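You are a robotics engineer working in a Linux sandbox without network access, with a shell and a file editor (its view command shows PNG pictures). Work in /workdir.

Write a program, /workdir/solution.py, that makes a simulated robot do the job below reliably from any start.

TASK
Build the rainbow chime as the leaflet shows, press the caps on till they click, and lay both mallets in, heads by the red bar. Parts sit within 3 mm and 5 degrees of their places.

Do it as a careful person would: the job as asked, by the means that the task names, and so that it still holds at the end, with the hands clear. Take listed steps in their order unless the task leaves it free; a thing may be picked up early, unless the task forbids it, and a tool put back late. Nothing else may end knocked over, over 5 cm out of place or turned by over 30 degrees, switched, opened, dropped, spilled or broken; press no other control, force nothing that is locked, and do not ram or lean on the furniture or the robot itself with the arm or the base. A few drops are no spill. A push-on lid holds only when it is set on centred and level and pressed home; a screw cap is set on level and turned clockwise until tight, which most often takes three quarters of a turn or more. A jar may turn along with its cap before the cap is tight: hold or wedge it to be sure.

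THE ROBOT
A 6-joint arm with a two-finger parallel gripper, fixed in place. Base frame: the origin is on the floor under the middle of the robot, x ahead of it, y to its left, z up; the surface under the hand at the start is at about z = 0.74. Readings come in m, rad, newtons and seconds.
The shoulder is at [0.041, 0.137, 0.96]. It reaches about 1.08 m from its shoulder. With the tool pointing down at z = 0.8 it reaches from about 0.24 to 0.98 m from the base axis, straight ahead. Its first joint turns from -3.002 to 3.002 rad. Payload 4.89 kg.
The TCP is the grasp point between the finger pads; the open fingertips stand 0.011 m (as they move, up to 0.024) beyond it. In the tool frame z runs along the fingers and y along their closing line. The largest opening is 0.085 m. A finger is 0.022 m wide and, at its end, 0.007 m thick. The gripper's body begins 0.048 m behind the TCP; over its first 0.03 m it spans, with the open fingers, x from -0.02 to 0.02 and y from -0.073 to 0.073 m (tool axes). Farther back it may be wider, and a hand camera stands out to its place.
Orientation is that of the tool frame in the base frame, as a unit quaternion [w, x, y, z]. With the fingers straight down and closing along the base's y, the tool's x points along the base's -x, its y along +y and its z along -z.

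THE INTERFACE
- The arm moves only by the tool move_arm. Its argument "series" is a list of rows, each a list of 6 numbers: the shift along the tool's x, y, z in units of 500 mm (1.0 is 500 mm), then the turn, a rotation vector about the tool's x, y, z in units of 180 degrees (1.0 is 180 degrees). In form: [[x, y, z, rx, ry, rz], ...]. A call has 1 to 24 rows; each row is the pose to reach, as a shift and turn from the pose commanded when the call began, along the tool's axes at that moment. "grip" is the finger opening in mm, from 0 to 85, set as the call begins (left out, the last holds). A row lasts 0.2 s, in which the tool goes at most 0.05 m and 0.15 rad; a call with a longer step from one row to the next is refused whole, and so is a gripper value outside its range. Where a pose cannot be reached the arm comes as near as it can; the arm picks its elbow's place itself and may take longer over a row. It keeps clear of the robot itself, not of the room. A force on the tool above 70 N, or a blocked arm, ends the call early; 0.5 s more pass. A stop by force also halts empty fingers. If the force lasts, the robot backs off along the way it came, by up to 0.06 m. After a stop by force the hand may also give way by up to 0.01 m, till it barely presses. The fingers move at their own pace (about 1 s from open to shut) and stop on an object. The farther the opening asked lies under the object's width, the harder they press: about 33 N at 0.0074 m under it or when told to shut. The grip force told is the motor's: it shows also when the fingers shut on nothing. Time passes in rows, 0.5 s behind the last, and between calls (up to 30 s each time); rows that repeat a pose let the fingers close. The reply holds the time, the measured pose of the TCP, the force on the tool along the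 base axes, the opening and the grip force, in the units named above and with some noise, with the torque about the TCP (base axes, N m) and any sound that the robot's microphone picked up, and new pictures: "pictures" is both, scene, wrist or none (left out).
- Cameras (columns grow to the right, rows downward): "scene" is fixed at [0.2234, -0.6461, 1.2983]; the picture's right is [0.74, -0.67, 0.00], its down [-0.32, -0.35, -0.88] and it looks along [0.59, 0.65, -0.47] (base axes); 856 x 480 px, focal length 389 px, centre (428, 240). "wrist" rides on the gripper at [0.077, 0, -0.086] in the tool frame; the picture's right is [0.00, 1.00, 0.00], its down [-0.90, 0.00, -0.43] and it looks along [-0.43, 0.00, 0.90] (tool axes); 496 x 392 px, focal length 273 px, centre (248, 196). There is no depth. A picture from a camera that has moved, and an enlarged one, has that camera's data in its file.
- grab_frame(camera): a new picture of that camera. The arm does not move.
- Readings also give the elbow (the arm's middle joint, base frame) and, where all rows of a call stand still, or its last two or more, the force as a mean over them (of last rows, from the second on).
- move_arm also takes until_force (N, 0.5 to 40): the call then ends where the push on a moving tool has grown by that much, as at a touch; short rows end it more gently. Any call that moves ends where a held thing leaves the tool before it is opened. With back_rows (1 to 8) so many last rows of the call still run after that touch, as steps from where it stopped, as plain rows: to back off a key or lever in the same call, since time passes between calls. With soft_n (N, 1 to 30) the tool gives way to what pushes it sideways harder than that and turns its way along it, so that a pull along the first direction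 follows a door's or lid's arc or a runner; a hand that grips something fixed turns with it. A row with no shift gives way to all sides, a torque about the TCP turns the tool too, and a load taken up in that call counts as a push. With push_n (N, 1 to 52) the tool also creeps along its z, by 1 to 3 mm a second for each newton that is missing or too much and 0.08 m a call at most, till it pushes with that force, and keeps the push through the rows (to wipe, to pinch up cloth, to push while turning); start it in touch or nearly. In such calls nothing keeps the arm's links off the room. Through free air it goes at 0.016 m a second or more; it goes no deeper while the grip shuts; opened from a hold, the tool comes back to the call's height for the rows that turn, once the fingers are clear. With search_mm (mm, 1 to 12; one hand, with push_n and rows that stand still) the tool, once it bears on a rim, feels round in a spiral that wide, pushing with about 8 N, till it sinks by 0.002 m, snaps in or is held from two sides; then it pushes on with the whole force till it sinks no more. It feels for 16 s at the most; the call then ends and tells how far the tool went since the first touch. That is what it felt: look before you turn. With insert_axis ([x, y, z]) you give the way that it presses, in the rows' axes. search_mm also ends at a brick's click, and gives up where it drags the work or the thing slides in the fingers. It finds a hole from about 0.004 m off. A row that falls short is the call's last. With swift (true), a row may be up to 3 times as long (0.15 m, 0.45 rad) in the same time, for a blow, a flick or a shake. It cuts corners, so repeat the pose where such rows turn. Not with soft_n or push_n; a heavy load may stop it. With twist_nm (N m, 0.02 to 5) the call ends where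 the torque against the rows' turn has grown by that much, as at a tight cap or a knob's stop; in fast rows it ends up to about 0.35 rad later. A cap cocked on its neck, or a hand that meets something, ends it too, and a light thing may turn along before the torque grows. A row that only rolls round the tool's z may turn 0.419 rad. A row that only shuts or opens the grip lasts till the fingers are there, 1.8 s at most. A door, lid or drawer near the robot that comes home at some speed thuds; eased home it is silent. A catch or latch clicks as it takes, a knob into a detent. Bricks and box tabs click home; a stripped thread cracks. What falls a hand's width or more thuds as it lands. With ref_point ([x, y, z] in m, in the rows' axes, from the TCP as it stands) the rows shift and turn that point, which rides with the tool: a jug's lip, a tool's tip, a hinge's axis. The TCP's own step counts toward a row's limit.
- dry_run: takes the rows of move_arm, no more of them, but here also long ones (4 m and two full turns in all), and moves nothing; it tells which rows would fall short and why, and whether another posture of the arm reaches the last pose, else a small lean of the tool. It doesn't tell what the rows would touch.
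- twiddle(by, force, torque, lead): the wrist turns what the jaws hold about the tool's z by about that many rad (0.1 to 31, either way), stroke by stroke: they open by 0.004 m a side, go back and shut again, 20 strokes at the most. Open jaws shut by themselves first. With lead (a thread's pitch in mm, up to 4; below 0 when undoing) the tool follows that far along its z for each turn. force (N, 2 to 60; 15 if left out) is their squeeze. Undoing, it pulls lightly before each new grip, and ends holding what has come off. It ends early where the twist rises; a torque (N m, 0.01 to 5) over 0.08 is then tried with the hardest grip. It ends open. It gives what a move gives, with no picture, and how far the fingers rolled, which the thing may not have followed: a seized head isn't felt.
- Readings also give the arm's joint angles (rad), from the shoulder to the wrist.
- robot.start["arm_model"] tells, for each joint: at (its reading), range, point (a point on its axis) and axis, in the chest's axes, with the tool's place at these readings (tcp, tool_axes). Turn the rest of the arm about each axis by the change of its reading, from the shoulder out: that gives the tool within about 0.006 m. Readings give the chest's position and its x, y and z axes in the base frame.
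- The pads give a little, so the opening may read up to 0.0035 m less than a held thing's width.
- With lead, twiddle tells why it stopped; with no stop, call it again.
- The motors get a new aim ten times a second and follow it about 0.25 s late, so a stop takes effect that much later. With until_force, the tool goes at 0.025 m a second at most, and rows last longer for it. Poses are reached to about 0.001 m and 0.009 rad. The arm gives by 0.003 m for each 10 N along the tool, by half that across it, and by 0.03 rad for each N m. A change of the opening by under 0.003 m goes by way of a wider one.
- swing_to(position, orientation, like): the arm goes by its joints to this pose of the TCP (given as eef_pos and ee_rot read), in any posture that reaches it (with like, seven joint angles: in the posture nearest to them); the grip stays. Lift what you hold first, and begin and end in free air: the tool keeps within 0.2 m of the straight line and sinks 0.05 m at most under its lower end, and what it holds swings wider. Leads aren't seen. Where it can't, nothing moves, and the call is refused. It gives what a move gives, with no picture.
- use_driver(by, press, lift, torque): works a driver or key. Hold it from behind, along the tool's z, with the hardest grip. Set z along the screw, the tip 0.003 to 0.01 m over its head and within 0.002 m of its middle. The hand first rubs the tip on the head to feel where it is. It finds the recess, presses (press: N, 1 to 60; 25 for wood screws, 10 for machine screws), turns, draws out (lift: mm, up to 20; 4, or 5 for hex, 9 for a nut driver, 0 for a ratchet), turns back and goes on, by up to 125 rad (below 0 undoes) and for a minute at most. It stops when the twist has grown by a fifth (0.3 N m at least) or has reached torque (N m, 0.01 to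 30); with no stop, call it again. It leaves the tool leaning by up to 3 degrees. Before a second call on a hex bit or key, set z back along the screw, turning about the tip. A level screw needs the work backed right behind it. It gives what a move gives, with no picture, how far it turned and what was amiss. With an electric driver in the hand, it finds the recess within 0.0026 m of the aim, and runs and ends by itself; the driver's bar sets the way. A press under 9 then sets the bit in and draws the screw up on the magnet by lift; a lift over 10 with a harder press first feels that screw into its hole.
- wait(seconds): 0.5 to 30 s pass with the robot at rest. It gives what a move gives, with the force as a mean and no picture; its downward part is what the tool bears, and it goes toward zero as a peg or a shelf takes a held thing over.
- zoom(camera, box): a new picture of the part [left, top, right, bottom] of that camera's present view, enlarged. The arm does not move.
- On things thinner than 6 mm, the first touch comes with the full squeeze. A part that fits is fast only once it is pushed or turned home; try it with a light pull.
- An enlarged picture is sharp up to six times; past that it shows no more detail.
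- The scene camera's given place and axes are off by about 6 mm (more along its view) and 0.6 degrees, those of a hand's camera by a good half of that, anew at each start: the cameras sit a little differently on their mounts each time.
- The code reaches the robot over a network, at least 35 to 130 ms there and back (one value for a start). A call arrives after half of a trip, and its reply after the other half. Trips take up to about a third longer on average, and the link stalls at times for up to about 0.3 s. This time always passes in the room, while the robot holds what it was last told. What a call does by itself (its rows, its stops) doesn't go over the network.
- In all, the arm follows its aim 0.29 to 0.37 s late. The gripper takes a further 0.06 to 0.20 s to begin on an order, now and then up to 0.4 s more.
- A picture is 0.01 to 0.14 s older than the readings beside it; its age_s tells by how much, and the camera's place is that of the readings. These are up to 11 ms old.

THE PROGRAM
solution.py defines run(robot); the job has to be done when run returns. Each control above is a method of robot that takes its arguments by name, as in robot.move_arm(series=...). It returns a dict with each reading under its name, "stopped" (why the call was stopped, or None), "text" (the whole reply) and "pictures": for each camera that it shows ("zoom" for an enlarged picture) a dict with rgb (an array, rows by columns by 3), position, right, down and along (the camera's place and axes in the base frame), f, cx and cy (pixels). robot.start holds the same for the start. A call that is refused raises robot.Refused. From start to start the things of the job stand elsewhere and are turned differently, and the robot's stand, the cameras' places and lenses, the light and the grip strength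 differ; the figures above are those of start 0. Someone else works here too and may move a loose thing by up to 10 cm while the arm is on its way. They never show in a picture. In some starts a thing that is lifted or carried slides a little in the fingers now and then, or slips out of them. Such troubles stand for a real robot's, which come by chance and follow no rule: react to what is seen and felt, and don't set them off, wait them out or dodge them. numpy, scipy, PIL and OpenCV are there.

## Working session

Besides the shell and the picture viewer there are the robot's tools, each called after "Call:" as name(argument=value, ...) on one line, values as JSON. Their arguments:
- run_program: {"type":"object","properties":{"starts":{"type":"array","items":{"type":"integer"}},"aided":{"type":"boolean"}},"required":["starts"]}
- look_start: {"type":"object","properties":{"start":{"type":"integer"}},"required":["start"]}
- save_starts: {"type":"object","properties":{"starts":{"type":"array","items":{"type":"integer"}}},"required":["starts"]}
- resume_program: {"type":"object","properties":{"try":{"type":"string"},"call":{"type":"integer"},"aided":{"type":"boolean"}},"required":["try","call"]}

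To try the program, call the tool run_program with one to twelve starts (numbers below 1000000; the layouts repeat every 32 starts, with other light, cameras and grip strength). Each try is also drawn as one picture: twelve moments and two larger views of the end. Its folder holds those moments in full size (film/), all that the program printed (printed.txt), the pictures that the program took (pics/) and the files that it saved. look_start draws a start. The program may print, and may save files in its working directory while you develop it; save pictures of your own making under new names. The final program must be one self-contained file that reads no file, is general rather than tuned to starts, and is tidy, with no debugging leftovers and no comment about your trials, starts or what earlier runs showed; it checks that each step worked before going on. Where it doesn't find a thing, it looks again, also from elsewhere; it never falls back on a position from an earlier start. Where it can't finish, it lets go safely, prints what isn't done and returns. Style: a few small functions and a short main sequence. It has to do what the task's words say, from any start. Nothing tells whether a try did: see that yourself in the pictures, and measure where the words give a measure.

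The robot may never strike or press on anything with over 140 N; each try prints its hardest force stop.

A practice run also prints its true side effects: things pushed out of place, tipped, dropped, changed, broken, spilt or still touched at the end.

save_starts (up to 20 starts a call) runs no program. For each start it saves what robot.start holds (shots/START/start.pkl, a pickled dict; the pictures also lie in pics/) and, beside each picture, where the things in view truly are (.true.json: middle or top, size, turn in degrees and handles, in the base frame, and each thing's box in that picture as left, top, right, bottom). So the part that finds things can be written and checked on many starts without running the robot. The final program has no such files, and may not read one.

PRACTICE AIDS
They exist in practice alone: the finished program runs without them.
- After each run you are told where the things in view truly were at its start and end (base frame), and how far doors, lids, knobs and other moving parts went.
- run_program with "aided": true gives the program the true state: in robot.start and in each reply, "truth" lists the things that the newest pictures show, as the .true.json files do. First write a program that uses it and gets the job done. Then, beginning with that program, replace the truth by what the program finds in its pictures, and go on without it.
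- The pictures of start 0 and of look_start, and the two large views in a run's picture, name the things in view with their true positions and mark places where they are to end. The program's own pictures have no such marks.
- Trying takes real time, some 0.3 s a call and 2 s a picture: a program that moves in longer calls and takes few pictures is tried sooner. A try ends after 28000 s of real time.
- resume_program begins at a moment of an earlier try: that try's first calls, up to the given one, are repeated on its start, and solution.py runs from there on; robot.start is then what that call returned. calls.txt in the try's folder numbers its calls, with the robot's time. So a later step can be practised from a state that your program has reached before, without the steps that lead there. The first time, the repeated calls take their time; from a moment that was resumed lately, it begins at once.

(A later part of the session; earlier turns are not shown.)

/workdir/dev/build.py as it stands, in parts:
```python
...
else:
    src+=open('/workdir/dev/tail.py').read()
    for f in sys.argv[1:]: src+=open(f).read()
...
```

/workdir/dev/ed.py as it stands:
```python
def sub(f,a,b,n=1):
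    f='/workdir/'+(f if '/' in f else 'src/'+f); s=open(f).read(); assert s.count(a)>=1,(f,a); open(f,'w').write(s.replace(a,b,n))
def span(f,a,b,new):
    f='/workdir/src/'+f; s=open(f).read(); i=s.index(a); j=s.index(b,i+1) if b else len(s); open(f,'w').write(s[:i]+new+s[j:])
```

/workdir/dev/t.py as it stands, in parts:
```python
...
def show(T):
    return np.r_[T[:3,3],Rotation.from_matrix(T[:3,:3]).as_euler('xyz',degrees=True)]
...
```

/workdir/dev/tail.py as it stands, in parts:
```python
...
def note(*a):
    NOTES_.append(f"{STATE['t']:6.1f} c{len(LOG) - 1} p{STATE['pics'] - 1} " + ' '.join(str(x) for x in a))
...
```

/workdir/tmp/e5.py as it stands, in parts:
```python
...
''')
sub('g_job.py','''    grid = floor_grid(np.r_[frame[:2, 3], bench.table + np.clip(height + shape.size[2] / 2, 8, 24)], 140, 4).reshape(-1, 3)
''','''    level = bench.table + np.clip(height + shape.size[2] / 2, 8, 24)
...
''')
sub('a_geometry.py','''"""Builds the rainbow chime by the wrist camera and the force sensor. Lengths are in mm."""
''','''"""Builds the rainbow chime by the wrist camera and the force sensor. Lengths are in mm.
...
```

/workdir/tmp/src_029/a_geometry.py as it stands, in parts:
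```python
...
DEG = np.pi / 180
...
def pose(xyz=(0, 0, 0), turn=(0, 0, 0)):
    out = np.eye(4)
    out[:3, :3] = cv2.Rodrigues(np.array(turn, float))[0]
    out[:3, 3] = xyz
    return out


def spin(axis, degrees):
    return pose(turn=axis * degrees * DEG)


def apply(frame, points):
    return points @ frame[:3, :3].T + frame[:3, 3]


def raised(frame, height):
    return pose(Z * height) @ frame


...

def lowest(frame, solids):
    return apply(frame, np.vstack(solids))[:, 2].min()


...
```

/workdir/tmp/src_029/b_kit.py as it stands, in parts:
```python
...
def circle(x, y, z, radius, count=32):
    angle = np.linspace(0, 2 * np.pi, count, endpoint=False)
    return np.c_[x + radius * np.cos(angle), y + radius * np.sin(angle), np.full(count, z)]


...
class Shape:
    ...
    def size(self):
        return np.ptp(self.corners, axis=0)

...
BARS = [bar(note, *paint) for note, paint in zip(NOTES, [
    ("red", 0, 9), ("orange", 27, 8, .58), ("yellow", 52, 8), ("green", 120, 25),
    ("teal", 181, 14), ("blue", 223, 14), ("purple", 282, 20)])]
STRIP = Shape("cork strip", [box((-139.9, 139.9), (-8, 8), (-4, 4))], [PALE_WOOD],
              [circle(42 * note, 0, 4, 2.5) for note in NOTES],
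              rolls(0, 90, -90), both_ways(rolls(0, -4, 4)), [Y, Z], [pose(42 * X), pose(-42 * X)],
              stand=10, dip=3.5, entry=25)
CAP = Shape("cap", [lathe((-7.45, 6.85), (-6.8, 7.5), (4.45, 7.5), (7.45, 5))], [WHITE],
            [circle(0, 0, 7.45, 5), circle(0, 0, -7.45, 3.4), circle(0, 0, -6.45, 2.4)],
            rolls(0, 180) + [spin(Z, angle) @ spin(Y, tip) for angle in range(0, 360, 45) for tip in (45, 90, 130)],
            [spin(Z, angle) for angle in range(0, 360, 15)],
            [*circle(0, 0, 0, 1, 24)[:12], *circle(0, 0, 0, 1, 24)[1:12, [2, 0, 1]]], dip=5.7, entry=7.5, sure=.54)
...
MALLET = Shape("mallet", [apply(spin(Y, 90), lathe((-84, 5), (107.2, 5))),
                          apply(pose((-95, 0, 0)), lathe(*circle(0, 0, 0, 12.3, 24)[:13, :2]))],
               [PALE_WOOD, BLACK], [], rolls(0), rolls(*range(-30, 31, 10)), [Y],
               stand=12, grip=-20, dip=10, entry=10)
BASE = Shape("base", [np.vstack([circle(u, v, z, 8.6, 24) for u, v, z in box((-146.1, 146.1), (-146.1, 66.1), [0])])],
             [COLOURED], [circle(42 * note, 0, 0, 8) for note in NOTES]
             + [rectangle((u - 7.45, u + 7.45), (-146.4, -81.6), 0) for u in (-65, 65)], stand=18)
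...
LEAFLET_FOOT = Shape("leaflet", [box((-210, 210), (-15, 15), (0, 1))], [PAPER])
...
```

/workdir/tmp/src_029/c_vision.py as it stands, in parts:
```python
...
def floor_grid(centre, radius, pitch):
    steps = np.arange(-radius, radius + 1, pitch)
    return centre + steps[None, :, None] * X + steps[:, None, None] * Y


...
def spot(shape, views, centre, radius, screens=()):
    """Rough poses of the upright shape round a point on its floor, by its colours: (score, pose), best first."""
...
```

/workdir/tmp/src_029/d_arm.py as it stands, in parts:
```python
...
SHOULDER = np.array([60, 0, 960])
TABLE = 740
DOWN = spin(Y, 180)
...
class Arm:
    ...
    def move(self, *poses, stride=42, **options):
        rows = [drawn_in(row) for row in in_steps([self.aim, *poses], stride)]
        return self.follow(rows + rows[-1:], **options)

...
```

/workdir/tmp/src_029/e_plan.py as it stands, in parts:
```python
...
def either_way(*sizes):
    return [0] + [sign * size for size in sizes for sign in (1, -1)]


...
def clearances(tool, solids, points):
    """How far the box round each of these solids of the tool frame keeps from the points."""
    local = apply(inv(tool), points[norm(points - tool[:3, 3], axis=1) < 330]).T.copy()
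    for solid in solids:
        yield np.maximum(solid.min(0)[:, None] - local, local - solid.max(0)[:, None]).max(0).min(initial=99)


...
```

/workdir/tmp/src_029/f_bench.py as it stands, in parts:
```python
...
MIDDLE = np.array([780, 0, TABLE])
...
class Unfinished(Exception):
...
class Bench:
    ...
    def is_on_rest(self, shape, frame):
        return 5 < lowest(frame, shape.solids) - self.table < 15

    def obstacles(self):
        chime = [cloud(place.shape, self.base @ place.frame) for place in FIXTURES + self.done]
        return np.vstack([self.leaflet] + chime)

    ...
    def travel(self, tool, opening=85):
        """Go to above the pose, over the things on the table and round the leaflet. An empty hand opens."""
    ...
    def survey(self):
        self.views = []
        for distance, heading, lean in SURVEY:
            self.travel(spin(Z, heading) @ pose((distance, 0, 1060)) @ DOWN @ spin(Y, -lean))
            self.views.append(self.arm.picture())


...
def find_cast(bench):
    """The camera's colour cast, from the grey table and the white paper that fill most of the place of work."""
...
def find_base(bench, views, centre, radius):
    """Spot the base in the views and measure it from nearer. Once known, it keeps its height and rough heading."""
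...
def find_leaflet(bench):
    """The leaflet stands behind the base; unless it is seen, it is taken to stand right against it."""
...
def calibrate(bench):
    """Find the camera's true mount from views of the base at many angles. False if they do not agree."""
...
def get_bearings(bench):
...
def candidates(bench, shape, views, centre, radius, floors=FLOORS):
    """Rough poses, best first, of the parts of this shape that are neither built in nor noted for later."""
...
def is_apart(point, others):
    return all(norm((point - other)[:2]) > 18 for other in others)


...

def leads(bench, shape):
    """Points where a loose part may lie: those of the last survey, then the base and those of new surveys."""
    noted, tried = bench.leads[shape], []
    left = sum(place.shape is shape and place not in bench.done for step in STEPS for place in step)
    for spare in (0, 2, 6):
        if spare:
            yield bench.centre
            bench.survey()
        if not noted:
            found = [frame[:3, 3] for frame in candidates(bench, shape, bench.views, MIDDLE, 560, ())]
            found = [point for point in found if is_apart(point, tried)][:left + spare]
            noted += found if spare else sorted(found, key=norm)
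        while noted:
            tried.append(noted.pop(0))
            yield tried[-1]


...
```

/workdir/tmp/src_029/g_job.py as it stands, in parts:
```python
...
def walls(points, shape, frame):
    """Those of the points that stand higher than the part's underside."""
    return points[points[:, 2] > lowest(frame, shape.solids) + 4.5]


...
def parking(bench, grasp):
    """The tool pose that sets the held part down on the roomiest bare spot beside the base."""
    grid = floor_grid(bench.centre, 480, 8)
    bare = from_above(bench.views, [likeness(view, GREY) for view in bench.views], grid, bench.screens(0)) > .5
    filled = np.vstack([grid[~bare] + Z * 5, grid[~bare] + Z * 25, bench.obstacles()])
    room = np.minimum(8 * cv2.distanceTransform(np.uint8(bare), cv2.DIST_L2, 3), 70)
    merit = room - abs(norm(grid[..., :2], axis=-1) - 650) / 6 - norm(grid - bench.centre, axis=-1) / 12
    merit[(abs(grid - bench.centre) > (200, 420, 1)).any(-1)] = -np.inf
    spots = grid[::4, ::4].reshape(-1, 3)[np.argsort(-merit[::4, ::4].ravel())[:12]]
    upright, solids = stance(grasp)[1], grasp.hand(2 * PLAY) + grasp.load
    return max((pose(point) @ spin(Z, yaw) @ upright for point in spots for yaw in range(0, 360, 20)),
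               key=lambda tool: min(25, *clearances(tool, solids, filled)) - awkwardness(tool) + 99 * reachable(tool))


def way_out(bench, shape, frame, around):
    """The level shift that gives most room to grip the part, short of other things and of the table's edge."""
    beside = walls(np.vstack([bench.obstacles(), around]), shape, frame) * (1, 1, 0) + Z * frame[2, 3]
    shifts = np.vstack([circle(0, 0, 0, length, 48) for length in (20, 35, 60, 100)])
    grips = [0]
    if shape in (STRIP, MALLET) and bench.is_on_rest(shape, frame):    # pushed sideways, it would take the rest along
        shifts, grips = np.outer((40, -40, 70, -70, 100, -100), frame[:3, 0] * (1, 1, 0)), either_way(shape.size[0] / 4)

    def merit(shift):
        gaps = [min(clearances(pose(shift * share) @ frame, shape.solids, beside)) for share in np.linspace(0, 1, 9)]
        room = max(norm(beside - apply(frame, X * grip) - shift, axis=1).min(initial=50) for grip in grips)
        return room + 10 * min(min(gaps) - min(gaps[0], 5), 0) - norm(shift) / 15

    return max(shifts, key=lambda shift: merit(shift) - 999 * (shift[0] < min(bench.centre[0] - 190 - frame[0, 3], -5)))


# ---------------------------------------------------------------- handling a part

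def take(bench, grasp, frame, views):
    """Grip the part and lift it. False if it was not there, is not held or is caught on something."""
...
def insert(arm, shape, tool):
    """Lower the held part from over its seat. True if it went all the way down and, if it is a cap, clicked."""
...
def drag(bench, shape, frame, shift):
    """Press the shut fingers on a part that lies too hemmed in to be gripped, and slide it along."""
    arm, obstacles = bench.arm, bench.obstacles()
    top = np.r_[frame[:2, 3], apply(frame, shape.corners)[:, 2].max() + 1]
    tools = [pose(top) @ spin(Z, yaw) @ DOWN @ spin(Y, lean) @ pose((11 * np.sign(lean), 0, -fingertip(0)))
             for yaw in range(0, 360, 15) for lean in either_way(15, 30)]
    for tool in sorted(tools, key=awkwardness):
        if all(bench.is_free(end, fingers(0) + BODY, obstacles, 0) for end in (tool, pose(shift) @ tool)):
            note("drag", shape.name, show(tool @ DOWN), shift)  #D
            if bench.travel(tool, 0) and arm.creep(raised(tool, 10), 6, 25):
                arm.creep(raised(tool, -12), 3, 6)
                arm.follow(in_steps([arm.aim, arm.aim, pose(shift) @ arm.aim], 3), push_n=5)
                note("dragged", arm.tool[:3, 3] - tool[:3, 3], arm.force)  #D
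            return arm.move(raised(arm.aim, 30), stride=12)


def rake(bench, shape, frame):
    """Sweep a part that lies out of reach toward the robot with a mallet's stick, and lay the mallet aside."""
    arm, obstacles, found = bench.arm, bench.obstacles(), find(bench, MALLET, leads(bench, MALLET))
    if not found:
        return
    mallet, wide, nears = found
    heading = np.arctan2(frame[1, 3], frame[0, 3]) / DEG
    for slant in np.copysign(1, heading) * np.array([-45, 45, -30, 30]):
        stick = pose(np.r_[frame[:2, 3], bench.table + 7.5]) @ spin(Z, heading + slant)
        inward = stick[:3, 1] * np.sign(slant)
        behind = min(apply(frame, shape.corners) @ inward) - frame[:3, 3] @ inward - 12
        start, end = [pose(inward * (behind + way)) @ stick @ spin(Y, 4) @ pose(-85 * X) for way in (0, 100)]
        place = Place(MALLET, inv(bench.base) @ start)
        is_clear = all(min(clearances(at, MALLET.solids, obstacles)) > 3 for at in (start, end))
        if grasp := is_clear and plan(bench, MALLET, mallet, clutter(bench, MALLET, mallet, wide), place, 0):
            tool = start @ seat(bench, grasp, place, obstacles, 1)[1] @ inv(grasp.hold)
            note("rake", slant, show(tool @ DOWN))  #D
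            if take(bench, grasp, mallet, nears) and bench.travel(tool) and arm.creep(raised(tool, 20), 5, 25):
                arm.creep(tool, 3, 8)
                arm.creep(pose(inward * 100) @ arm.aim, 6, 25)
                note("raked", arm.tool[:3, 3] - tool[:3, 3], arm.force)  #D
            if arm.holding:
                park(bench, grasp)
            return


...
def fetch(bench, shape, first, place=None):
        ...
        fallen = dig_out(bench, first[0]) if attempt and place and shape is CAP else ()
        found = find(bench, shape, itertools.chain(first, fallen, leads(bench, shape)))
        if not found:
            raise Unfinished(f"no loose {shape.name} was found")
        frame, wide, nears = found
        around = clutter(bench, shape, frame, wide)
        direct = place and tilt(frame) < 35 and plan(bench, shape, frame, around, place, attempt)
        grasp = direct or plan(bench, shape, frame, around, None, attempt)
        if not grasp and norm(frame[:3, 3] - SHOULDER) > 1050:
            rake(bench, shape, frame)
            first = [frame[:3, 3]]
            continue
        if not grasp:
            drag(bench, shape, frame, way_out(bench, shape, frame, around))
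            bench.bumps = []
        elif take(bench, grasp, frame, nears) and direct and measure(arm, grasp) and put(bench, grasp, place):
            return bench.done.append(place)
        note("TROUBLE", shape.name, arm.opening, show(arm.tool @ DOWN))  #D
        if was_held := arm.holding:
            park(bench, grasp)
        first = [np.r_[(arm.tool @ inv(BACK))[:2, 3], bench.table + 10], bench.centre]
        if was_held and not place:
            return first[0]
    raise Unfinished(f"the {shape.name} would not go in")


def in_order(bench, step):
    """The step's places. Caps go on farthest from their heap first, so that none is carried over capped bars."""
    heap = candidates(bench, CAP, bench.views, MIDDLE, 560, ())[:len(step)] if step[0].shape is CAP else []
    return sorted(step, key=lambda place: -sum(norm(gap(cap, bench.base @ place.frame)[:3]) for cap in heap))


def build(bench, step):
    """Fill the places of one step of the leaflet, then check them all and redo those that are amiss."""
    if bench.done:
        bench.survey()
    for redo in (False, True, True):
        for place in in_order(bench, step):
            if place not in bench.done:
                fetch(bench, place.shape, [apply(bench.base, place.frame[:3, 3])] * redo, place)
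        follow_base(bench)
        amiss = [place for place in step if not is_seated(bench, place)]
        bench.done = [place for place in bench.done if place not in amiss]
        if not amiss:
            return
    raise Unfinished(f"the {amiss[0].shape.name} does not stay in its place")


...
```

View /workdir/runs/031_start0/pics/001_zoom.png

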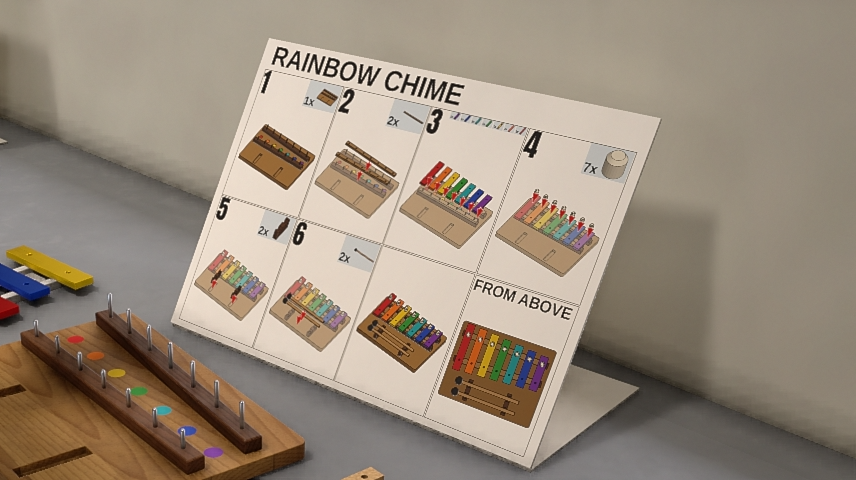

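```bash
cd /workdir; for d in runs/02[478]*; do grep -A6 "plan yellow" $d/notes.txt | grep -E " (plan|hold|gripped)" | awk -v d=${d#runs/} '{$1="";$2="";$3=""; s=s" |"$0} END{print d, s}' | cut -c1-260; done | tr -s ' '; sed -n 1,200p src/f_bench.py
```

```text
024_start66 | plan yellow bar True [899.9 409.7 774.5 -3.4 -12. 98.6] [0. 1. 0.] 0.9 3.2 | gripped 25.3 27.2 [ 0.04 0.16 -0.15] [ 0.5 0.9 -0.4] | hold [ 0.37 0.08 -0.14] [0.46 0.15 0.63] [0.83, 0.84] 0.84 25.3 | hold [ 0.28 -0.12 -0.02] [-0. -0.18 0.0
024_start67 | plan yellow bar True [876.1 388. 771.3 4. -6. 82.9] [0. 1. 0.] 0.4 1.5 | gripped 25.2 31.1 [ 0.38 -0.41 -0.1 ] [ 0.4 -0.1 0.6] | hold [-0.18 -0.17 0.22] [-0.04 0.07 -0.26] [0.84, 0.85] 0.85 25.2 | hold [ 0.01 -0.25 -0.09] [-0.05 -0.02 0.
024_start69 | plan yellow bar True [923.9 384.5 776.4 -3.6 -18. 94.1] [0. 1. 0.] 2.1 5.7 | gripped 25.1 35.4 [ 0.44 -0.36 0.2 ] [-0.7 0.3 -0.1] | hold [ 0.81 -0.29 -0.35] [-0.31 0.1 1.17] [0.78, 0.78] 0.78 25.1 | hold [-0.46 0. 0.18] [ 0.12 0.06 -0.33
024_start70 | plan yellow bar True [869.3 387.7 772.4 0.8 0. 101.3] [0. 1. 0.] 0.1 1.2 | gripped 24.8 25.5 [-0.03 0.78 -0.07] [-0.4 -0.1 0.2] | hold [-0.15 -0.01 -0.15] [-0.76 0.09 1.33] [0.78] 0.78 24.8 | hold [-0.22 -0.59 -0.02] [0.13 0. 0.2 ] [0.9]
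024_start71 | plan yellow bar True [868.3 397.5 772.4 0.5 0. 83. ] [0. 1. 0.] 0.1 1.0 | gripped 24.6 21.1 [-0.09 -0.38 -0.24] [ 0.3 -0.4 0.1] | hold [-0.12 0.44 -0.03] [-0.91 -0.11 0.82] [0.76] 0.76 24.6 | hold [ 0.1 -0.35 0.01] [0.08 0.07 0.23] [0.83
024_start72 | plan yellow bar True [805.4 394.1 772.1 4.2 -0. 82.2] [0. 1. 0.] 0.5 0.9 | gripped 25.5 39.4 [0.01 0.1 0.12] [ 0.8 -0.7 0.3] | hold [-0.42 -0.06 -0.19] [ 0.1 -0.07 0.28] [0.85, 0.85] 0.85 25.5 | hold [-0.15 -0.14 0.07] [ 0.07 0.05 -0.11]
024_start73 | plan yellow bar True [944.6 202. 773.5 0.7 -6. 73.7] [0. 1. 0.] 0.2 1.1 | gripped 25.5 23.8 [-0.55 0.06 -0.13] [0.4 0. 0.6] | hold [ 0.64 -0.19 -0.27] [-0.08 -0.2 0.76] [0.82] 0.82 25.5 | hold [-0.4 -0.28 0.19] [ 0.11 0.16 -0.07] [0.88] 
024_start75 | plan yellow bar True [950.2 399.2 776.5 -3.7 -24. 82.5] [0. 1. 0.] 2.9 6.8 | gripped 25.0 29.1 [-0.01 -0.65 0.39] [-0.1 -0.3 0.3] | hold [ 0.08 -0.32 -0.06] [-0.44 0.23 1.3 ] [0.75, 0.76] 0.76 25.0 | hold [ 0.24 0.13 -0.16] [ 0.25 -0.1 -
027_start100 | plan yellow bar True [820.9 398.5 771.1 4.1 0. 89.9] [0. 1. 0.] 0.5 1.1 | gripped 25.2 38.7 [ 0.7 0.4 -0.33] [0.2 0.5 0.6] | hold [ 0.13 0.22 -0.19] [ 0.15 0.1 -0.1 ] [0.82, 0.84] 0.84 25.2 | hold [ 0.23 -0.04 0.11] [-0.02 -0.06 -0.08] 
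027_start107 | plan yellow bar True [951.1 395.7 775.2 0.1 -35. 81.4] [0. 1. 0.] 4.6 9.8 | gripped 25.3 20.7 [0.36 0.13 0.5 ] [ 0. -0.3 -0.5] | hold [ 0.09 -0.27 -0.44] [-0.66 0.2 0.87] [0.71] 0.71 25.3 | hold [0.16 0.25 0.17] [ 1.35 -0.1 2.67] [0.77]
027_start76 | plan yellow bar True [912.4 278.3 773.4 0.4 6. 101. ] [0. 1. 0.] 0.2 1.4 | gripped 24.8 35.0 [-0.39 0.84 -0.38] [ 0.6 0. -0.2] | hold [ 0.52 -0.3 -0.27] [-0.56 -0.01 0.36] [0.79] 0.79 24.8 | hold [ 0.29 -0.36 0.13] [-0.05 0.05 0.21] [0.8
027_start77 | plan yellow bar True [842.3 313.3 771.4 3.8 0. 100.1] [0. 1. 0.] 0.5 1.3 | gripped 25.0 33.2 [-0.12 0.04 0.34] [-0.5 -0.7 -0.4] | hold [-2.77 0.39 0.1 ] [-1.36 0.04 0.66] [0.67, 0.67] 0.67 25.0 | hold [ 0.44 -0.96 0.11] [0.11 0.07 0.21] 
027_start78 | plan yellow bar True | plan yellow bar False [954.9 336.3 773.4 11.8 17.6 -74.7] [-0. -1. -0.] 3.9 7.8 | gripped 26.2 38.8 [ 0.02 -0.04 -0.44] [0.4 0.2 1.9] | plan yellow bar True [ 704.4 -370. 765.4 -0.4 0. -39.7] [-0. -1. -0.] 2.7 2.7 
027_start79 | plan yellow bar True [926.3 363.2 772. 7.7 5.9 -71.2] [-0. -1. -0.] 1.4 4.2 | gripped 25.6 20.8 [-0.31 1.09 -0.75] [0.5 0.2 0.7] | hold [ 0.05 -0.42 -0.18] [-0.3 0.02 0.6 ] [0.79, 0.85] 0.85 25.6 | hold [-0.15 -0.62 -0. ] [-0.04 -0.08 0.
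027_start96 | plan yellow bar True [901.8 464. 776.4 -3.8 -24. 93.9] [0. 1. 0.] 2.9 6.3 | gripped 25.2 28.1 [-0.11 -0.62 -0.06] [-0.6 1.3 0.3] | hold [ 0.67 -0.07 -0.34] [-0.18 0.17 1.17] [0.74, 0.74] 0.74 25.2 | hold [-0.41 -0.2 0.11] [-0.14 0.03 0.0
027_start97 | plan yellow bar True [862.9 291.2 771.4 2.8 0. 76.5] [0. 1. 0.] 0.5 1.2 | gripped 25.1 21.5 [-0.52 0.67 -0.47] [ 0. 0. -0.3] | hold [-2.61 0.06 -0.41] [-0.11 0.05 0.13] [0.82, 0.81] 0.82 25.1 | hold [-0.77 -0.57 -0. ] [-0.67 0.19 0.65] [
027_start98 | plan yellow bar True [900.3 410.1 773.9 -3.9 -12. 98.8] [0. 1. 0.] 0.9 3.4 | gripped 25.2 41.6 [-0.52 0.17 0.41] [0.5 0.8 0.4] | hold [ 0.44 -0.5 -0.38] [-0.09 0.02 0.6 ] [0.77, 0.77] 0.77 25.2 | hold [-0.4 -0.02 0.19] [ 0.15 0.01 -0.55]
027_start99 | plan yellow bar True [874.8 388.4 773.7 0.6 -6. 83.3] [0. 1. 0.] 0.2 0.9 | gripped 25.2 44.2 [0.49 0.11 0.29] [-0.1 -0.3 -0.5] | hold [ 0.66 -0.24 -0.42] [-0.03 -0.14 0.92] [0.78] 0.78 25.2 | hold [-0.54 -0.17 -0.01] [ 0.06 0.17 -0.09] [
028_start101 | plan yellow bar True [924. 385.1 773. -3.5 -12. 93.3] [0. 1. 0.] 0.8 4.6 | gripped 25.1 32.0 [-0.1 0.24 0.25] [ 0.3 0. -0.4] | hold [ 0.35 -0.04 -0.05] [-0.15 0.01 0.13] [0.84, 0.84] 0.84 25.1 | hold [0.14 0.1 0. ] [ 0.07 -0.04 -0.14] [
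028_start102 | plan yellow bar True [869.2 388.3 771.9 0.7 0. 100.9] [0. 1. 0.] 0.1 1.4 | gripped 24.6 36.4 [ 0.27 -0.1 -0.5 ] [-0.2 -0.5 0.4] | hold [-0.18 -0.28 -0.08] [-0.43 -0.05 0.8 ] [0.8] 0.8 24.6 | hold [ 0.16 -0.44 0.05] [-0.12 0.08 0.07] [0.
028_start103 | plan yellow bar True [869.4 396.3 773.2 4.1 -6. 82.7] [0. 1. 0.] 0.6 1.1 | gripped 25.4 39.2 [-0.18 0.06 -0.19] [ 0. -0.4 -1.1] | hold [-0.26 0.2 0.09] [-0.24 0.03 0.5 ] [0.74, 0.75] 0.75 25.4 | hold [-0.58 -0.28 0.16] [ 0.02 -0.04 0.14
028_start104 | plan yellow bar True [805.7 392.9 771.3 3.1 -6. 81.4] [0. 1. 0.] 0.6 1.5 | gripped 25.2 22.6 [ 0.04 0.4 -0.19] [-1. 0.2 -0.2] | hold [-1.91 -0.01 0.25] [0.21 0.07 0.18] [0.82, 0.81] 0.82 25.2 | hold [ 0.23 -0.17 0.03] [ 0.03 0.04 -0.22]
028_start105 | plan yellow bar True [944.3 201.4 772.7 0.2 -6. 73.8] [0. 1. 0.] 0.2 1.3 | gripped 24.8 37.6 [ 0.55 -0.58 -0.19] [-0.3 0.2 0.2] | hold [-0.17 -0.23 0.13] [-0.32 -0.17 0.27] [0.88] 0.88 24.8 | hold [-0.02 -0.04 0.03] [ 0.06 0.03 -0.06] [
028_start106 | plan yellow bar True [880. 252.2 773.4 -0. -6. 82. ] [0. 1. 0.] 0.1 1.1 | gripped 25.5 38.4 [ 0.13 0.81 -0.46] [-0.4 -0.2 1. ] | hold [-1.09 0.37 -0.02] [ 0.02 -0.01 0.71] [0.86] 0.86 25.5 | hold [-0.14 -0.16 0.04] [-0.02 0.03 0.21] [0.
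028_start107 | plan yellow bar True [951.1 396. 775.7 0.2 -35. 81.3] [0. 1. 0.] 4.6 9.6 | gripped 24.9 20.6 [ 0.27 -0.12 0.47] [0. 0.3 0.2] | hold [ 0.06 -0.2 0.03] [0.05 0.16 0.61] [0.71] 0.71 24.9 | hold [ 0.33 0.13 -0.06] [-0.09 -0.08 0.14] [0.77] 
028_start108 | plan yellow bar True [912.8 276.7 772.5 -0.3 6. -79.5] [-0. -1. -0.] 0.2 1.7 | gripped 25.0 31.8 [ 0.15 0.81 -0.37] [ 0.4 -0.2 0.9] | hold [0.08 0.38 0.25] [ 0.1 0.23 -0.1 ] [0.86] 0.86 25.0 | hold [-0.42 -0.36 -0.03] [-0.04 -0.09 0.44]
028_start109 | plan yellow bar True [842.3 313.2 771.8 3.7 0. 100.1] [0. 1. 0.] 0.5 1.3 | gripped 25.3 19.9 [-0.1 -0.27 -0.64] [0.4 0.8 0.5] | hold [0.05 0.34 0.1 ] [-0.59 0.06 0.46] [0.72, 0.73] 0.73 25.3 | hold [-0.69 -0.61 -0. ] [-0.36 0.04 0.31] [
028_start110 | plan yellow bar True [959.6 319.5 775.5 -8.2 -23.8 104.9] [0. 1. 0.] 7.4 12.5 | gripped 25.4 27.2 [-1.64 0.46 -2.01] [-2.5 -2.4 12.5] | hold [ 2.32 0.02 -0.69] [-2.3 -0.14 1.08] [0.8, 0.81] 0.81 25.3 | hold [ 0.28 0.03 -0.16] [-0.03 -0.
028_start111 | plan yellow bar True [926.1 363. 772.2 7.4 6. -71.2] [-0. -1. -0.] 1.4 4.3 | gripped 25.2 22.6 [ 0.52 -0.25 -0.46] [-0.2 0.8 0.5] | hold [-0.85 -0.23 -0.17] [-0.43 0.01 0.48] [0.79, 0.84] 0.84 25.2 | hold [ 0.03 -0.44 0.05] [ 0.05 -0.04
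028_start130 | plan yellow bar True [900.3 410.7 773.6 -3.6 -6. 98.4] [0. 1. 0.] 0.6 3.6 | gripped 25.3 29.1 [ 0.29 -0.61 -0.22] [1.1 0.4 0.7] | hold [-0.26 -0.09 0. ] [ 0.06 -0.01 0.3 ] [0.82, 0.82] 0.82 25.3 | hold [ 0.03 -0.19 0.06] [ 0.01 -0.02 -0


# ---------------------------------------------------------------- the bench: what is where

SURVEY = [(520, -32, 0), (520, 0, 0), (520, 32, 0), (700, 26, 0), (700, 0, 0), (700, -26, 0),
          (800, -28, 20), (800, -12, 20), (800, 18, 20)]    # the hand's distance, heading and outward lean
SIGHTS = [(0, 0, 0), (0, 22, 0), (-55, 10, -14), (-100, 0, 12), (-40, -8, 14),
          (40, -8, -14), (100, 0, -12), (55, 10, 14)]       # the hand's yaw, lean and sideways lean
MIDDLE = np.array([780, 0, TABLE])
FLOORS = (0, 18, 32, 48)                                    # heights of table, base, rails and bars


class Unfinished(Exception):
    pass


class Bench:
    """Knows the base, the leaflet and the parts built in so far, and takes the hand round them."""

    def __init__(self, arm):
        self.arm, self.grasp, self.base, self.leaflet = arm, None, None, np.zeros((0, 3))
        self.views, self.leads, self.done, self.bumps = [], defaultdict(list), [], []

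    @property
    def table(self):
        return TABLE if self.base is None else self.base[2, 3] - BASE.stand

    @property
    def centre(self):
        """The point of the table under the middle of the base."""
        return apply(self.base, -40 * Y - BASE.stand * Z)

    @property
    def load(self):
        return self.grasp.load if self.arm.holding else []

    def screens(self, height):
        """The solids of the chime and of the held part that reach above this height."""
        solids = [solid for place in FIXTURES + self.done for solid in place.shape.at(self.base @ place.frame)]
        solids += [apply(self.arm.tool, solid) for solid in self.load]
        return [solid for solid in solids if solid[:, 2].max() > height + 3]

    def screens_of(self, shape, frame):
        return self.screens(frame[2, 3] + shape.size[2] / 2)

    def is_on_rest(self, shape, frame):
        return 5 < lowest(frame, shape.solids) - self.table < 15

    def obstacles(self):
        chime = [cloud(place.shape, self.base @ place.frame) for place in FIXTURES + self.done]
        return np.vstack([self.leaflet] + chime)

    def is_free(self, tool, hand, obstacles, margin):
        return (reachable(tool) and lowest(tool, hand) > self.table + .5 + margin
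                and all(room > margin for room in clearances(tool, hand, obstacles)))

    def travel(self, tool, opening=85):
        """Go to above the pose, over the things on the table and round the leaflet. An empty hand opens."""
        arm, hand = self.arm, fingers(self.arm.opening) + BODY + self.load
        ends = [drawn_in(raised(end, max(self.table + 78 - lowest(end, hand), 0))) for end in (arm.aim, tool)]
        room = min([30] + [min(clearances(end, hand, self.leaflet)) - 3 for end in ends])
        shares = np.linspace(0, 1, 9)
        for bulge in range(0, 300, 30):
            way = [drawn_in(pose(-X * bulge * min(1, 4 * share, 4 - 4 * share)) @ step)
                   for share, step in zip(shares, between(*ends, shares))]
            if min(min(clearances(step, hand, self.leaflet)) for step in way) > room:
                break
        if ends[0][2, 3] > arm.aim[2, 3] + 5 and not arm.move(ends[0]):
            return False
        return arm.move(*(way if bulge else ends)[1:], **({} if arm.holding else {"grip": float(opening)}))

    def outlook(self, point, distance, sights):
        """Go to the first of the sights that shows the point from this far, in reach and clear of the leaflet."""
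        for yaw, lean, side in sights:
            tool = spin(Z, np.arctan2(point[1], point[0]) / DEG + yaw) @ DOWN @ spin(Y, -lean) @ spin(X, side)
            tool[:3, 3] = point - tool[:3, :3] @ (np.array([77, 0, -86]) + distance * np.array([-.24, 0, .97]))
            if reachable(tool) and min(clearances(tool, fingers(85) + BODY + self.load, self.leaflet)) > 25:
                return self.travel(tool)

    def look(self, point, distance, sides=(0,)):
        self.outlook(point, distance, itertools.product((0, 25, -25, 60, -60), (0, 10, 20, 30, 40), sides))
        return self.arm.picture()

    def survey(self):
        self.views = []
        for distance, heading, lean in SURVEY:
            self.travel(spin(Z, heading) @ pose((distance, 0, 1060)) @ DOWN @ spin(Y, -lean))
            self.views.append(self.arm.picture())


# ---------------------------------------------------------------- getting the bearings

def find_cast(bench):
    """The camera's colour cast, from the grey table and the white paper that fill most of the place of work."""
    grid, cast = floor_grid(MIDDLE, 250, 10), bench.arm.cast
    pixels = np.vstack([sample(view.rgb * (view.hidden() == 0)[..., None], view.project(grid)).reshape(-1, 3)
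                        for view in bench.views])
    cast[:] = 1
    for tolerance in (.35, .25, .15, .1, .1):
        grey = nearly_grey(pixels / cast, tolerance)
        cast *= np.median(grey / grey.mean(1, keepdims=True), axis=0)
    note("cast", cast)  #D


def fit_base(bench, view, spread, tries):
    return fit(BASE, view, bench.base, spread, tries, bench.screens(bench.base[2, 3] + 7), enough=.6)


def find_base(bench, views, centre, radius):
    """Spot the base in the views and measure it from nearer. Once known, it keeps its height and rough heading."""
    known, floor = bench.base, np.r_[centre[:2], bench.table + BASE.stand]
    spread = (8, 8, 6, .5, .5, 3) if known is None else (8, 8, .1, .02, .02, 3)
    for _, guess in spot(BASE, views, floor, radius)[:3]:
        view, fits = bench.look(apply(guess, -40 * Y), 340), []
        for frame in guess, guess @ pose(-80 * Y, Z * np.pi):
            if known is None or frame[:3, 0] @ known[:3, 0] > 0:
                bench.base = frame
                fits.append(fit_base(bench, view, spread, 40))
        frame, support = best_of(fits)
        note("base", show(frame), [round(f[1], 2) for f in fits])  #D
        bench.base = frame if support > .45 else known
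        if support > .45:
            return True
    return False


def follow_base(bench):
    """Measure the base anew from above, and look for it if it was moved."""
    frame, support = fit_base(bench, bench.look(bench.centre, 340), (1.5, 1.5, .1, .02, .02, .4), 12)
    note("overview", gap(bench.base, frame) / np.repeat([1, DEG], 3), round(support, 2))  #D
    if support > .55:
        bench.base = frame
    elif not find_base(bench, [bench.look(bench.centre, 420)], bench.centre, 160):
        bench.survey()
        if not find_base(bench, bench.views, MIDDLE, 350):
            raise Unfinished("the base is lost from sight")


def find_leaflet(bench):
    """The leaflet stands behind the base; unless it is seen, it is taken to stand right against it."""
    behind = np.array([apply(bench.base, BASE.corners)[:, 0].max() + 35, bench.base[1, 3], bench.table])
    seen = [frame for _, frame in spot(LEAFLET_FOOT, bench.views, behind, 100) if abs(frame[1, 0]) > .9]
    foot = seen[0] if seen else pose(behind, Z * 90 * DEG)
    foot = foot @ spin(Z, 180 * (foot[0, 1] < 0))
    bench.leaflet = cloud(LEAFLET, foot @ pose(-15 * Y, X * 70 * DEG), 15)
    note("leaflet", len(seen), show(foot))  #D


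def calibrate(bench):
    """Find the camera's true mount from views of the base at many angles. False if they do not agree."""
    seen = []
    for yaw, lean, side in SIGHTS:
        if bench.outlook(apply(bench.base, -25 * Y), 240, [(yaw, lean, side), (yaw, lean + 15, side)]):
            view = bench.arm.picture()
            frame, support = fit_base(bench, view, (5, 5, 4, .7, .7, 1), 40)
            note("calib", yaw, show(frame), round(support, 2))  #D
            if support > .45:
                seen.append(match(BASE, frame, view, view.hidden(bench.screens(bench.base[2, 3] + 7)), 2))
    if len(seen) < 5:
        return False
    level = pose(bench.base[:3, 3], Z * np.arctan2(bench.base[1, 0], bench.base[0, 0]))
    step, spread = np.zeros(12), np.array([9, 9, 9, 1e-3, 1e-3, .03] + [9] * 3 + [.02] * 3)
    for slack in (20, 5, 1, .4, .4):
        step = solve(seen, lambda s: nudged(level, s[:6]), step, spread, slack)
    miss = np.median(abs(misses(seen, nudged(level, step[:6]), step[6:])))
    note("mount", step[6:9], step[9:] * 1e3, "base", show(nudged(level, step[:6])), "median px", round(miss, 3))  #D
    if miss < .3:
        bench.base = nudged(level, step[:6])
        bench.arm.mount[:] = bench.arm.mount @ pose(step[6:9], step[9:])
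    return miss < .3


def get_bearings(bench):
    for _ in range(4):
        bench.base = None
        bench.survey()
        find_cast(bench)
        if find_base(bench, bench.views, MIDDLE, 350):
            find_leaflet(bench)
            if calibrate(bench):
                return find_leaflet(bench)
    raise Unfinished("the base was not found")


# ---------------------------------------------------------------- finding a loose part

def is_buried(shape, frame, obstacles):
    """Whether a good part of the shape's footprint lies under the obstacles."""
    points = apply(inv(frame), obstacles)
    over = (abs(points[:, :2]) < shape.size[:2] / 2).all(1) & (points[:, 2] > 0)
    return over.sum() * 5 ** 2 > .3 * shape.size[:2].prod()


def candidates(bench, shape, views, centre, radius, floors=FLOORS):
    """Rough poses, best first, of the parts of this shape that are neither built in nor noted for later."""
    built = [bench.base @ place.frame for place in bench.done if place.shape is shape]
    screens, obstacles = [solid for frame in built for solid in shape.at(frame)], bench.obstacles()
    found = [(score + .1 * (floor == shape.stand), frame) for floor in {shape.stand, *floors}
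             for score, frame in spot(shape, views, np.r_[centre[:2], bench.table + floor], radius, screens)]
    found = [(score, frame) for score, frame in sorted(found, key=lambda item: -item[0])
```

```bash
cd /workdir/dev; cat > ../tmp/e6.py <<'E'
import sys; sys.path.insert(0,'/workdir/dev')
from ed import sub, span
sub('a_geometry.py','''def lowest(frame, solids):''','''def bearing(vector):
    return np.arctan2(vector[1], vector[0]) / DEG


def lowest(frame, solids):''')
F='f_bench.py'
sub(F,'''SURVEY = [(520, -32, 0), (520, 0, 0), (520, 32, 0), (700, 26, 0), (700, 0, 0), (700, -26, 0),
          (800, -28, 20), (800, -12, 20), (800, 18, 20)]    # the hand's distance, heading and outward lean
''','''SURVEY = [(520, -32, 0), (520, 0, 0), (520, 32, 0), (700, 26, 0), (700, 0, 0), (700, -28, 0), (800, -33, 20),
          (800, -16, 20), (800, 14, 20), (800, 30, 20)]     # the hand's distance, heading and outward lean
''')
sub(F,'''MIDDLE = np.array([780, 0, TABLE])
''','''AHEAD = pose((780, 0, TABLE))
''')
sub(F,'''    """Knows the base, the leaflet and the parts built in so far, and takes the hand round them."""
''','''    """Knows the base, the leaflet and the parts built in so far, and takes the hand round them.

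    site is the middle of the place of work, with x leading across the table away from the robot.
    """
''')
sub(F,'''        self.arm, self.grasp, self.base, self.leaflet = arm, None, None, np.zeros((0, 3))
''','''        self.arm, self.grasp, self.site, self.base, self.leaflet = arm, None, AHEAD, None, np.zeros((0, 3))
''')
sub(F,'''pose(-X * bulge * min(1, 4 * share, 4 - 4 * share))''','''pose(-self.site[:3, 0] * bulge * min(1, 4 * share, 4 - 4 * share))''')
sub(F,'''spin(Z, np.arctan2(point[1], point[0]) / DEG + yaw)''','''spin(Z, bearing(point) + yaw)''')
sub(F,'''            self.travel(spin(Z, heading) @ pose((distance, 0, 1060)) @ DOWN @ spin(Y, -lean))
''','''            self.travel(spin(Z, bearing(self.site[:, 3]) + heading) @ pose((distance, 0, 1060)) @ DOWN @ spin(Y, -lean))
''')
sub(F,'floor_grid(MIDDLE, 250, 10)','floor_grid(bench.site[:3, 3], 250, 10)')
sub(F,'''        if not find_base(bench, bench.views, MIDDLE, 350):
            raise''','''        if not find_base(bench, bench.views, bench.site[:3, 3], 350):
            raise''')
span(F,'''    behind = np.array([apply(bench.base''','''    bench.leaflet = cloud''','''    depth = apply(inv(bench.site) @ bench.base, BASE.corners)[:, 0].max()
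    behind = bench.site @ pose((depth + 35) * X) @ spin(Z, -90)
    seen = [frame for _, frame in spot(LEAFLET_FOOT, bench.views, behind[:3, 3], 100)]
    foot = next((frame for frame in seen if abs(frame[:3, 0] @ behind[:3, 0]) > .85), behind)
    foot = foot @ spin(Z, 180 * (foot[:3, 1] @ behind[:3, 1] < 0))
''')
sub(F,'''note("leaflet", len(seen), show(foot))''','''note("leaflet", len(seen), show(foot), show(inv(behind) @ foot))''')
sub(F,'''    level = pose(bench.base[:3, 3], Z * np.arctan2(bench.base[1, 0], bench.base[0, 0]))
''','''    level = pose(bench.base[:3, 3]) @ spin(Z, bearing(bench.base[:, 0]))
''')
span(F,'def get_bearings','''

# ---------------------------------------------------------------- finding a loose''','''def get_bearings(bench):
    """Look for the base, ahead and then to either side, and take the table round it as the place of work."""
    for heading in (0, -55, 55) * 2:
        bench.base, bench.site = None, spin(Z, heading) @ AHEAD
        bench.survey()
        find_cast(bench)
        if find_base(bench, bench.views, bench.site[:3, 3], 350):
            sides = [pose(bench.centre) @ spin(Z, bearing(bench.base[:, 0]) + turn) for turn in range(0, 360, 90)]
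            bench.site = max(sides, key=lambda side: side[:3, 0] @ bench.centre)
            if abs(bearing(bench.centre) - heading) > 15:
                bench.survey()
                find_cast(bench)
            find_leaflet(bench)
            if calibrate(bench):
                return find_leaflet(bench)
    raise Unfinished("the base was not found")
''')
sub(F,'''def leads(bench, shape):''','''def surveyed(bench, shape, width=540):
    """Points, best first, at which the last survey seems to show loose parts, up to this far to either side."""
    points = [frame[:3, 3] for frame in candidates(bench, shape, bench.views, bench.site[:3, 3], width, ())]
    return [point for point in points if (abs(apply(inv(bench.site), point)[:2]) < (420, width)).all()]


def leads(bench, shape):''')
sub(F,'''            found = [frame[:3, 3] for frame in candidates(bench, shape, bench.views, MIDDLE, 560, ())]
            found = [point for point in found if is_apart(point, tried)][:left + spare]
''','''            found = surveyed(bench, shape, 540 + 20 * spare)
            found = [point for point in found if is_apart(point, tried)][:left + spare]
''')
G='g_job.py'
sub(G,'''    merit[(abs(grid - bench.centre) > (200, 420, 1)).any(-1)] = -np.inf
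''','''    merit[(abs(apply(inv(bench.site), grid)[..., :2]) > (200, 420)).any(-1)] = -np.inf
''')
span(G,'def way_out','''

# ---------------------------------------------------------------- handling a part''','''def way_out(bench, shape, frame, around):
    """The level shift that gives most room and reach to grip the part, short of other things and the table's edge."""
    beside = walls(np.vstack([bench.obstacles(), around]), shape, frame) * (1, 1, 0) + Z * frame[2, 3]
    shifts, grips = np.vstack([circle(0, 0, 0, length, 48) for length in (20, 35, 60, 100)]), [0]
    if shape in BARS + [STRIP, MALLET] and bench.is_on_rest(shape, frame):
        axes = frame[:3, :2 if shape in BARS else 1].T * (1, 1, 0)    # a stick pushed sideways takes the rest along
        shifts = np.vstack([length * axes for length in (40, -40, 70, -70, 100, -100)])
        grips = grips if shape in BARS else either_way(shape.size[0] / 4)
    to_edge = min(-190 - apply(inv(bench.site), frame[:3, 3])[0], -5)

    def merit(shift):
        gaps = [min(clearances(pose(shift * share) @ frame, shape.solids, beside)) for share in np.linspace(0, 1, 9)]
        room = max(norm(beside - apply(frame, X * grip) - shift, axis=1).min(initial=50) for grip in grips)
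        stretch = max(norm(frame[:3, 3] + shift - SHOULDER) - 960, 0)
        return room + 10 * min(min(gaps) - min(gaps[0], 5), 0) - stretch / 2 - norm(shift) / 15

    return max(shifts, key=lambda shift: merit(shift) - 999 * (shift @ bench.site[:3, 0] < to_edge))
''')
sub(G,'''    """Press the shut fingers on a part that lies too hemmed in to be gripped, and slide it along."""''',
'''    """Press the shut fingers on a part that cannot be gripped where it lies, and slide it. False if out of reach."""''')
sub(G,'either_way(15, 30)]','either_way(15, 30, 45)]')
sub(G,'''            return arm.move(raised(arm.aim, 30), stride=12)
''','''            arm.move(raised(arm.aim, 30), stride=12)
            return True
    return False
''')
sub(G,'''    heading = np.arctan2(frame[1, 3], frame[0, 3]) / DEG
    for slant in np.copysign(1, heading) * np.array([-45, 45, -30, 30]):
        stick = pose(np.r_[frame[:2, 3], bench.table + 7.5]) @ spin(Z, heading + slant)
''','''    heading = bearing(frame[:, 3])
    for slant in np.copysign(1, heading - bearing(bench.centre)) * np.array([-45, 45, -30, 30]):
        stick = pose(np.r_[frame[:2, 3], max(lowest(frame, shape.solids), bench.table) + 7.5]) @ spin(Z, heading + slant)
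''')
span(G,'''        if not grasp and norm(frame[:3, 3] - SHOULDER) > 1050:''','''        elif take(''','''        if not grasp:
            bench.bumps, is_far = [], norm(frame[:3, 3] - SHOULDER) > 1000
            if not drag(bench, shape, frame, way_out(bench, shape, frame, around)) and is_far:
                rake(bench, shape, frame)
                first = [frame[:3, 3]]
                continue
''')
span(G,'def in_order','def build','''def in_order(bench, step):
    """The step's empty places.

    Bars are taken from near to far, which leaves room for the hand to lean out to the last ones. Caps go on farthest
    from their heap first, so that none is carried over capped bars.
    """
    empty = [place for place in step if place not in bench.done]
    if step[0].shape in BARS:
        return sorted(empty, key=lambda place: norm(surveyed(bench, place.shape)[:1]))
    heap = surveyed(bench, CAP)[:len(empty)] if step[0].shape is CAP else []
    return sorted(empty, key=lambda place: -sum(norm(apply(bench.base, place.frame[:3, 3]) - cap) for cap in heap))


''')
E
python ../tmp/e6.py; grep -n "MIDDLE" ../src/*.py; sed -n '/^def build/,$p' ../src/g_job.py; sed -n '/^def fetch/,/^def in_order/p' ../src/g_job.py; python build.py; awk 'length>120 && !/#D/' ../src/*.py; cat hook_rake.py; cat hook_near.py
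```

```text
def build(bench, step):
    """Fill the places of one step of the leaflet, then check them all and redo those that are amiss."""
    if bench.done:
        bench.survey()
    for redo in (False, True, True):
        for place in in_order(bench, step):
            if place not in bench.done:
                fetch(bench, place.shape, [apply(bench.base, place.frame[:3, 3])] * redo, place)
        follow_base(bench)
        amiss = [place for place in step if not is_seated(bench, place)]
        bench.done = [place for place in bench.done if place not in amiss]
        if not amiss:
            return
    raise Unfinished(f"the {amiss[0].shape.name} does not stay in its place")


def run(robot):
    bench = Bench(Arm(robot))
    try:
        get_bearings(bench)
        for step in STEPS:
            build(bench, step)
    except (Unfinished, robot.Refused) as reason:
        if bench.arm.holding:
            park(bench, bench.grasp)
        left = [place.shape.name for step in STEPS for place in step if place not in bench.done]
        print(f"Stopped: {reason}. Not built in: {', '.join(left)}.")
    bench.travel(bench.arm.aim)
def fetch(bench, shape, first, place=None):
    """Fetch a part, looking first at the given points, and build it in or, without a place, lay it aside.

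    One that lies badly is put right first. Gives the point where a part was laid aside.
    """
    arm, bench.bumps = bench.arm, []
    for attempt in range(14):
        fallen = dig_out(bench, first[0]) if attempt and place and shape is CAP else ()
        found = find(bench, shape, itertools.chain(first, fallen, leads(bench, shape)))
        if not found:
            raise Unfinished(f"no loose {shape.name} was found")
        frame, wide, nears = found
        around = clutter(bench, shape, frame, wide)
        direct = place and tilt(frame) < 35 and plan(bench, shape, frame, around, place, attempt)
        grasp = direct or plan(bench, shape, frame, around, None, attempt)
        if not grasp:
            bench.bumps, is_far = [], norm(frame[:3, 3] - SHOULDER) > 1000
            if not drag(bench, shape, frame, way_out(bench, shape, frame, around)) and is_far:
                rake(bench, shape, frame)
                first = [frame[:3, 3]]
                continue
        elif take(bench, grasp, frame, nears) and direct and measure(arm, grasp) and put(bench, grasp, place):
            return bench.done.append(place)
        note("TROUBLE", shape.name, arm.opening, show(arm.tool @ DOWN))  #D
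        if was_held := arm.holding:
            park(bench, grasp)
        first = [np.r_[(arm.tool @ inv(BACK))[:2, 3], bench.table + 10], bench.centre]
        if was_held and not place:
            return first[0]
    raise Unfinished(f"the {shape.name} would not go in")


def in_order(bench, step):
1448 lines
        stick = pose(np.r_[frame[:2, 3], max(lowest(frame, shape.solids), bench.table) + 7.5]) @ spin(Z, heading + slant)


# ---- development only: go on from a chime that lacks its last cap
def _run(robot):
    robot.start = {**robot.wait(seconds=1), "pictures": robot.grab_frame(camera="wrist")["pictures"]}
    bench = Bench(Arm(robot))
    bench.done = STEPS[0] + STEPS[1] + STEPS[2][:6]
    bench.base = None
    arm = bench.arm
    arm.move(raised(arm.aim, 80))
    get_bearings(bench)
    for step in STEPS[2:]:
        build(bench, step)
    bench.travel(bench.arm.aim)


# ---- development only: let chosen parts fall near where they were taken, among their neighbours
NEAR = None
_put = put
def put(bench, grasp, place):
    global NEAR
    arm = bench.arm
    if NEAR is None:
        R = np.random.default_rng(int(abs(bench.base[:3, 3].sum()) * 1000))
        NEAR = {'R': R, 'left': [STEPS[0][0], STEPS[1][R.integers(0, 2)], STEPS[1][R.integers(2, 6)], STEPS[2][R.integers(0, 3)], STEPS[4][0]]}
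    if place not in NEAR['left']:
        return _put(bench, grasp, place)
    NEAR['left'].remove(place)
    R = NEAR['R']
    part = arm.tool @ grasp.hold
    side = part[:3, 1] * R.choice([-1, 1]) * R.uniform(10, 45) + part[:3, 0] * R.uniform(-15, 15)
    if place.shape is MALLET: side[0] = max(side[0], -10)
    tool = drawn_in(pose(side * (1, 1, 0) + Z * R.uniform(10, 50)) @ arm.aim @ spin(Z, R.uniform(-15, 15)))
    arm.move(tool); arm.grip(min(grasp.width + 25, 85))
    note('DROP', place.shape.name, side.round())
    return False
```

```bash
cd /workdir/dev; python - <<'E'
from ed import sub
sub('g_job.py','''    heading = bearing(frame[:, 3])
''','''    heading, floor = bearing(frame[:, 3]), max(lowest(frame, shape.solids), bench.table)
''')
sub('g_job.py','max(lowest(frame, shape.solids), bench.table) + 7.5]','floor + 7.5]')
E
python build.py; awk 'length>120 && !/#D/' ../src/*.py
```

```text
1448 lines
```

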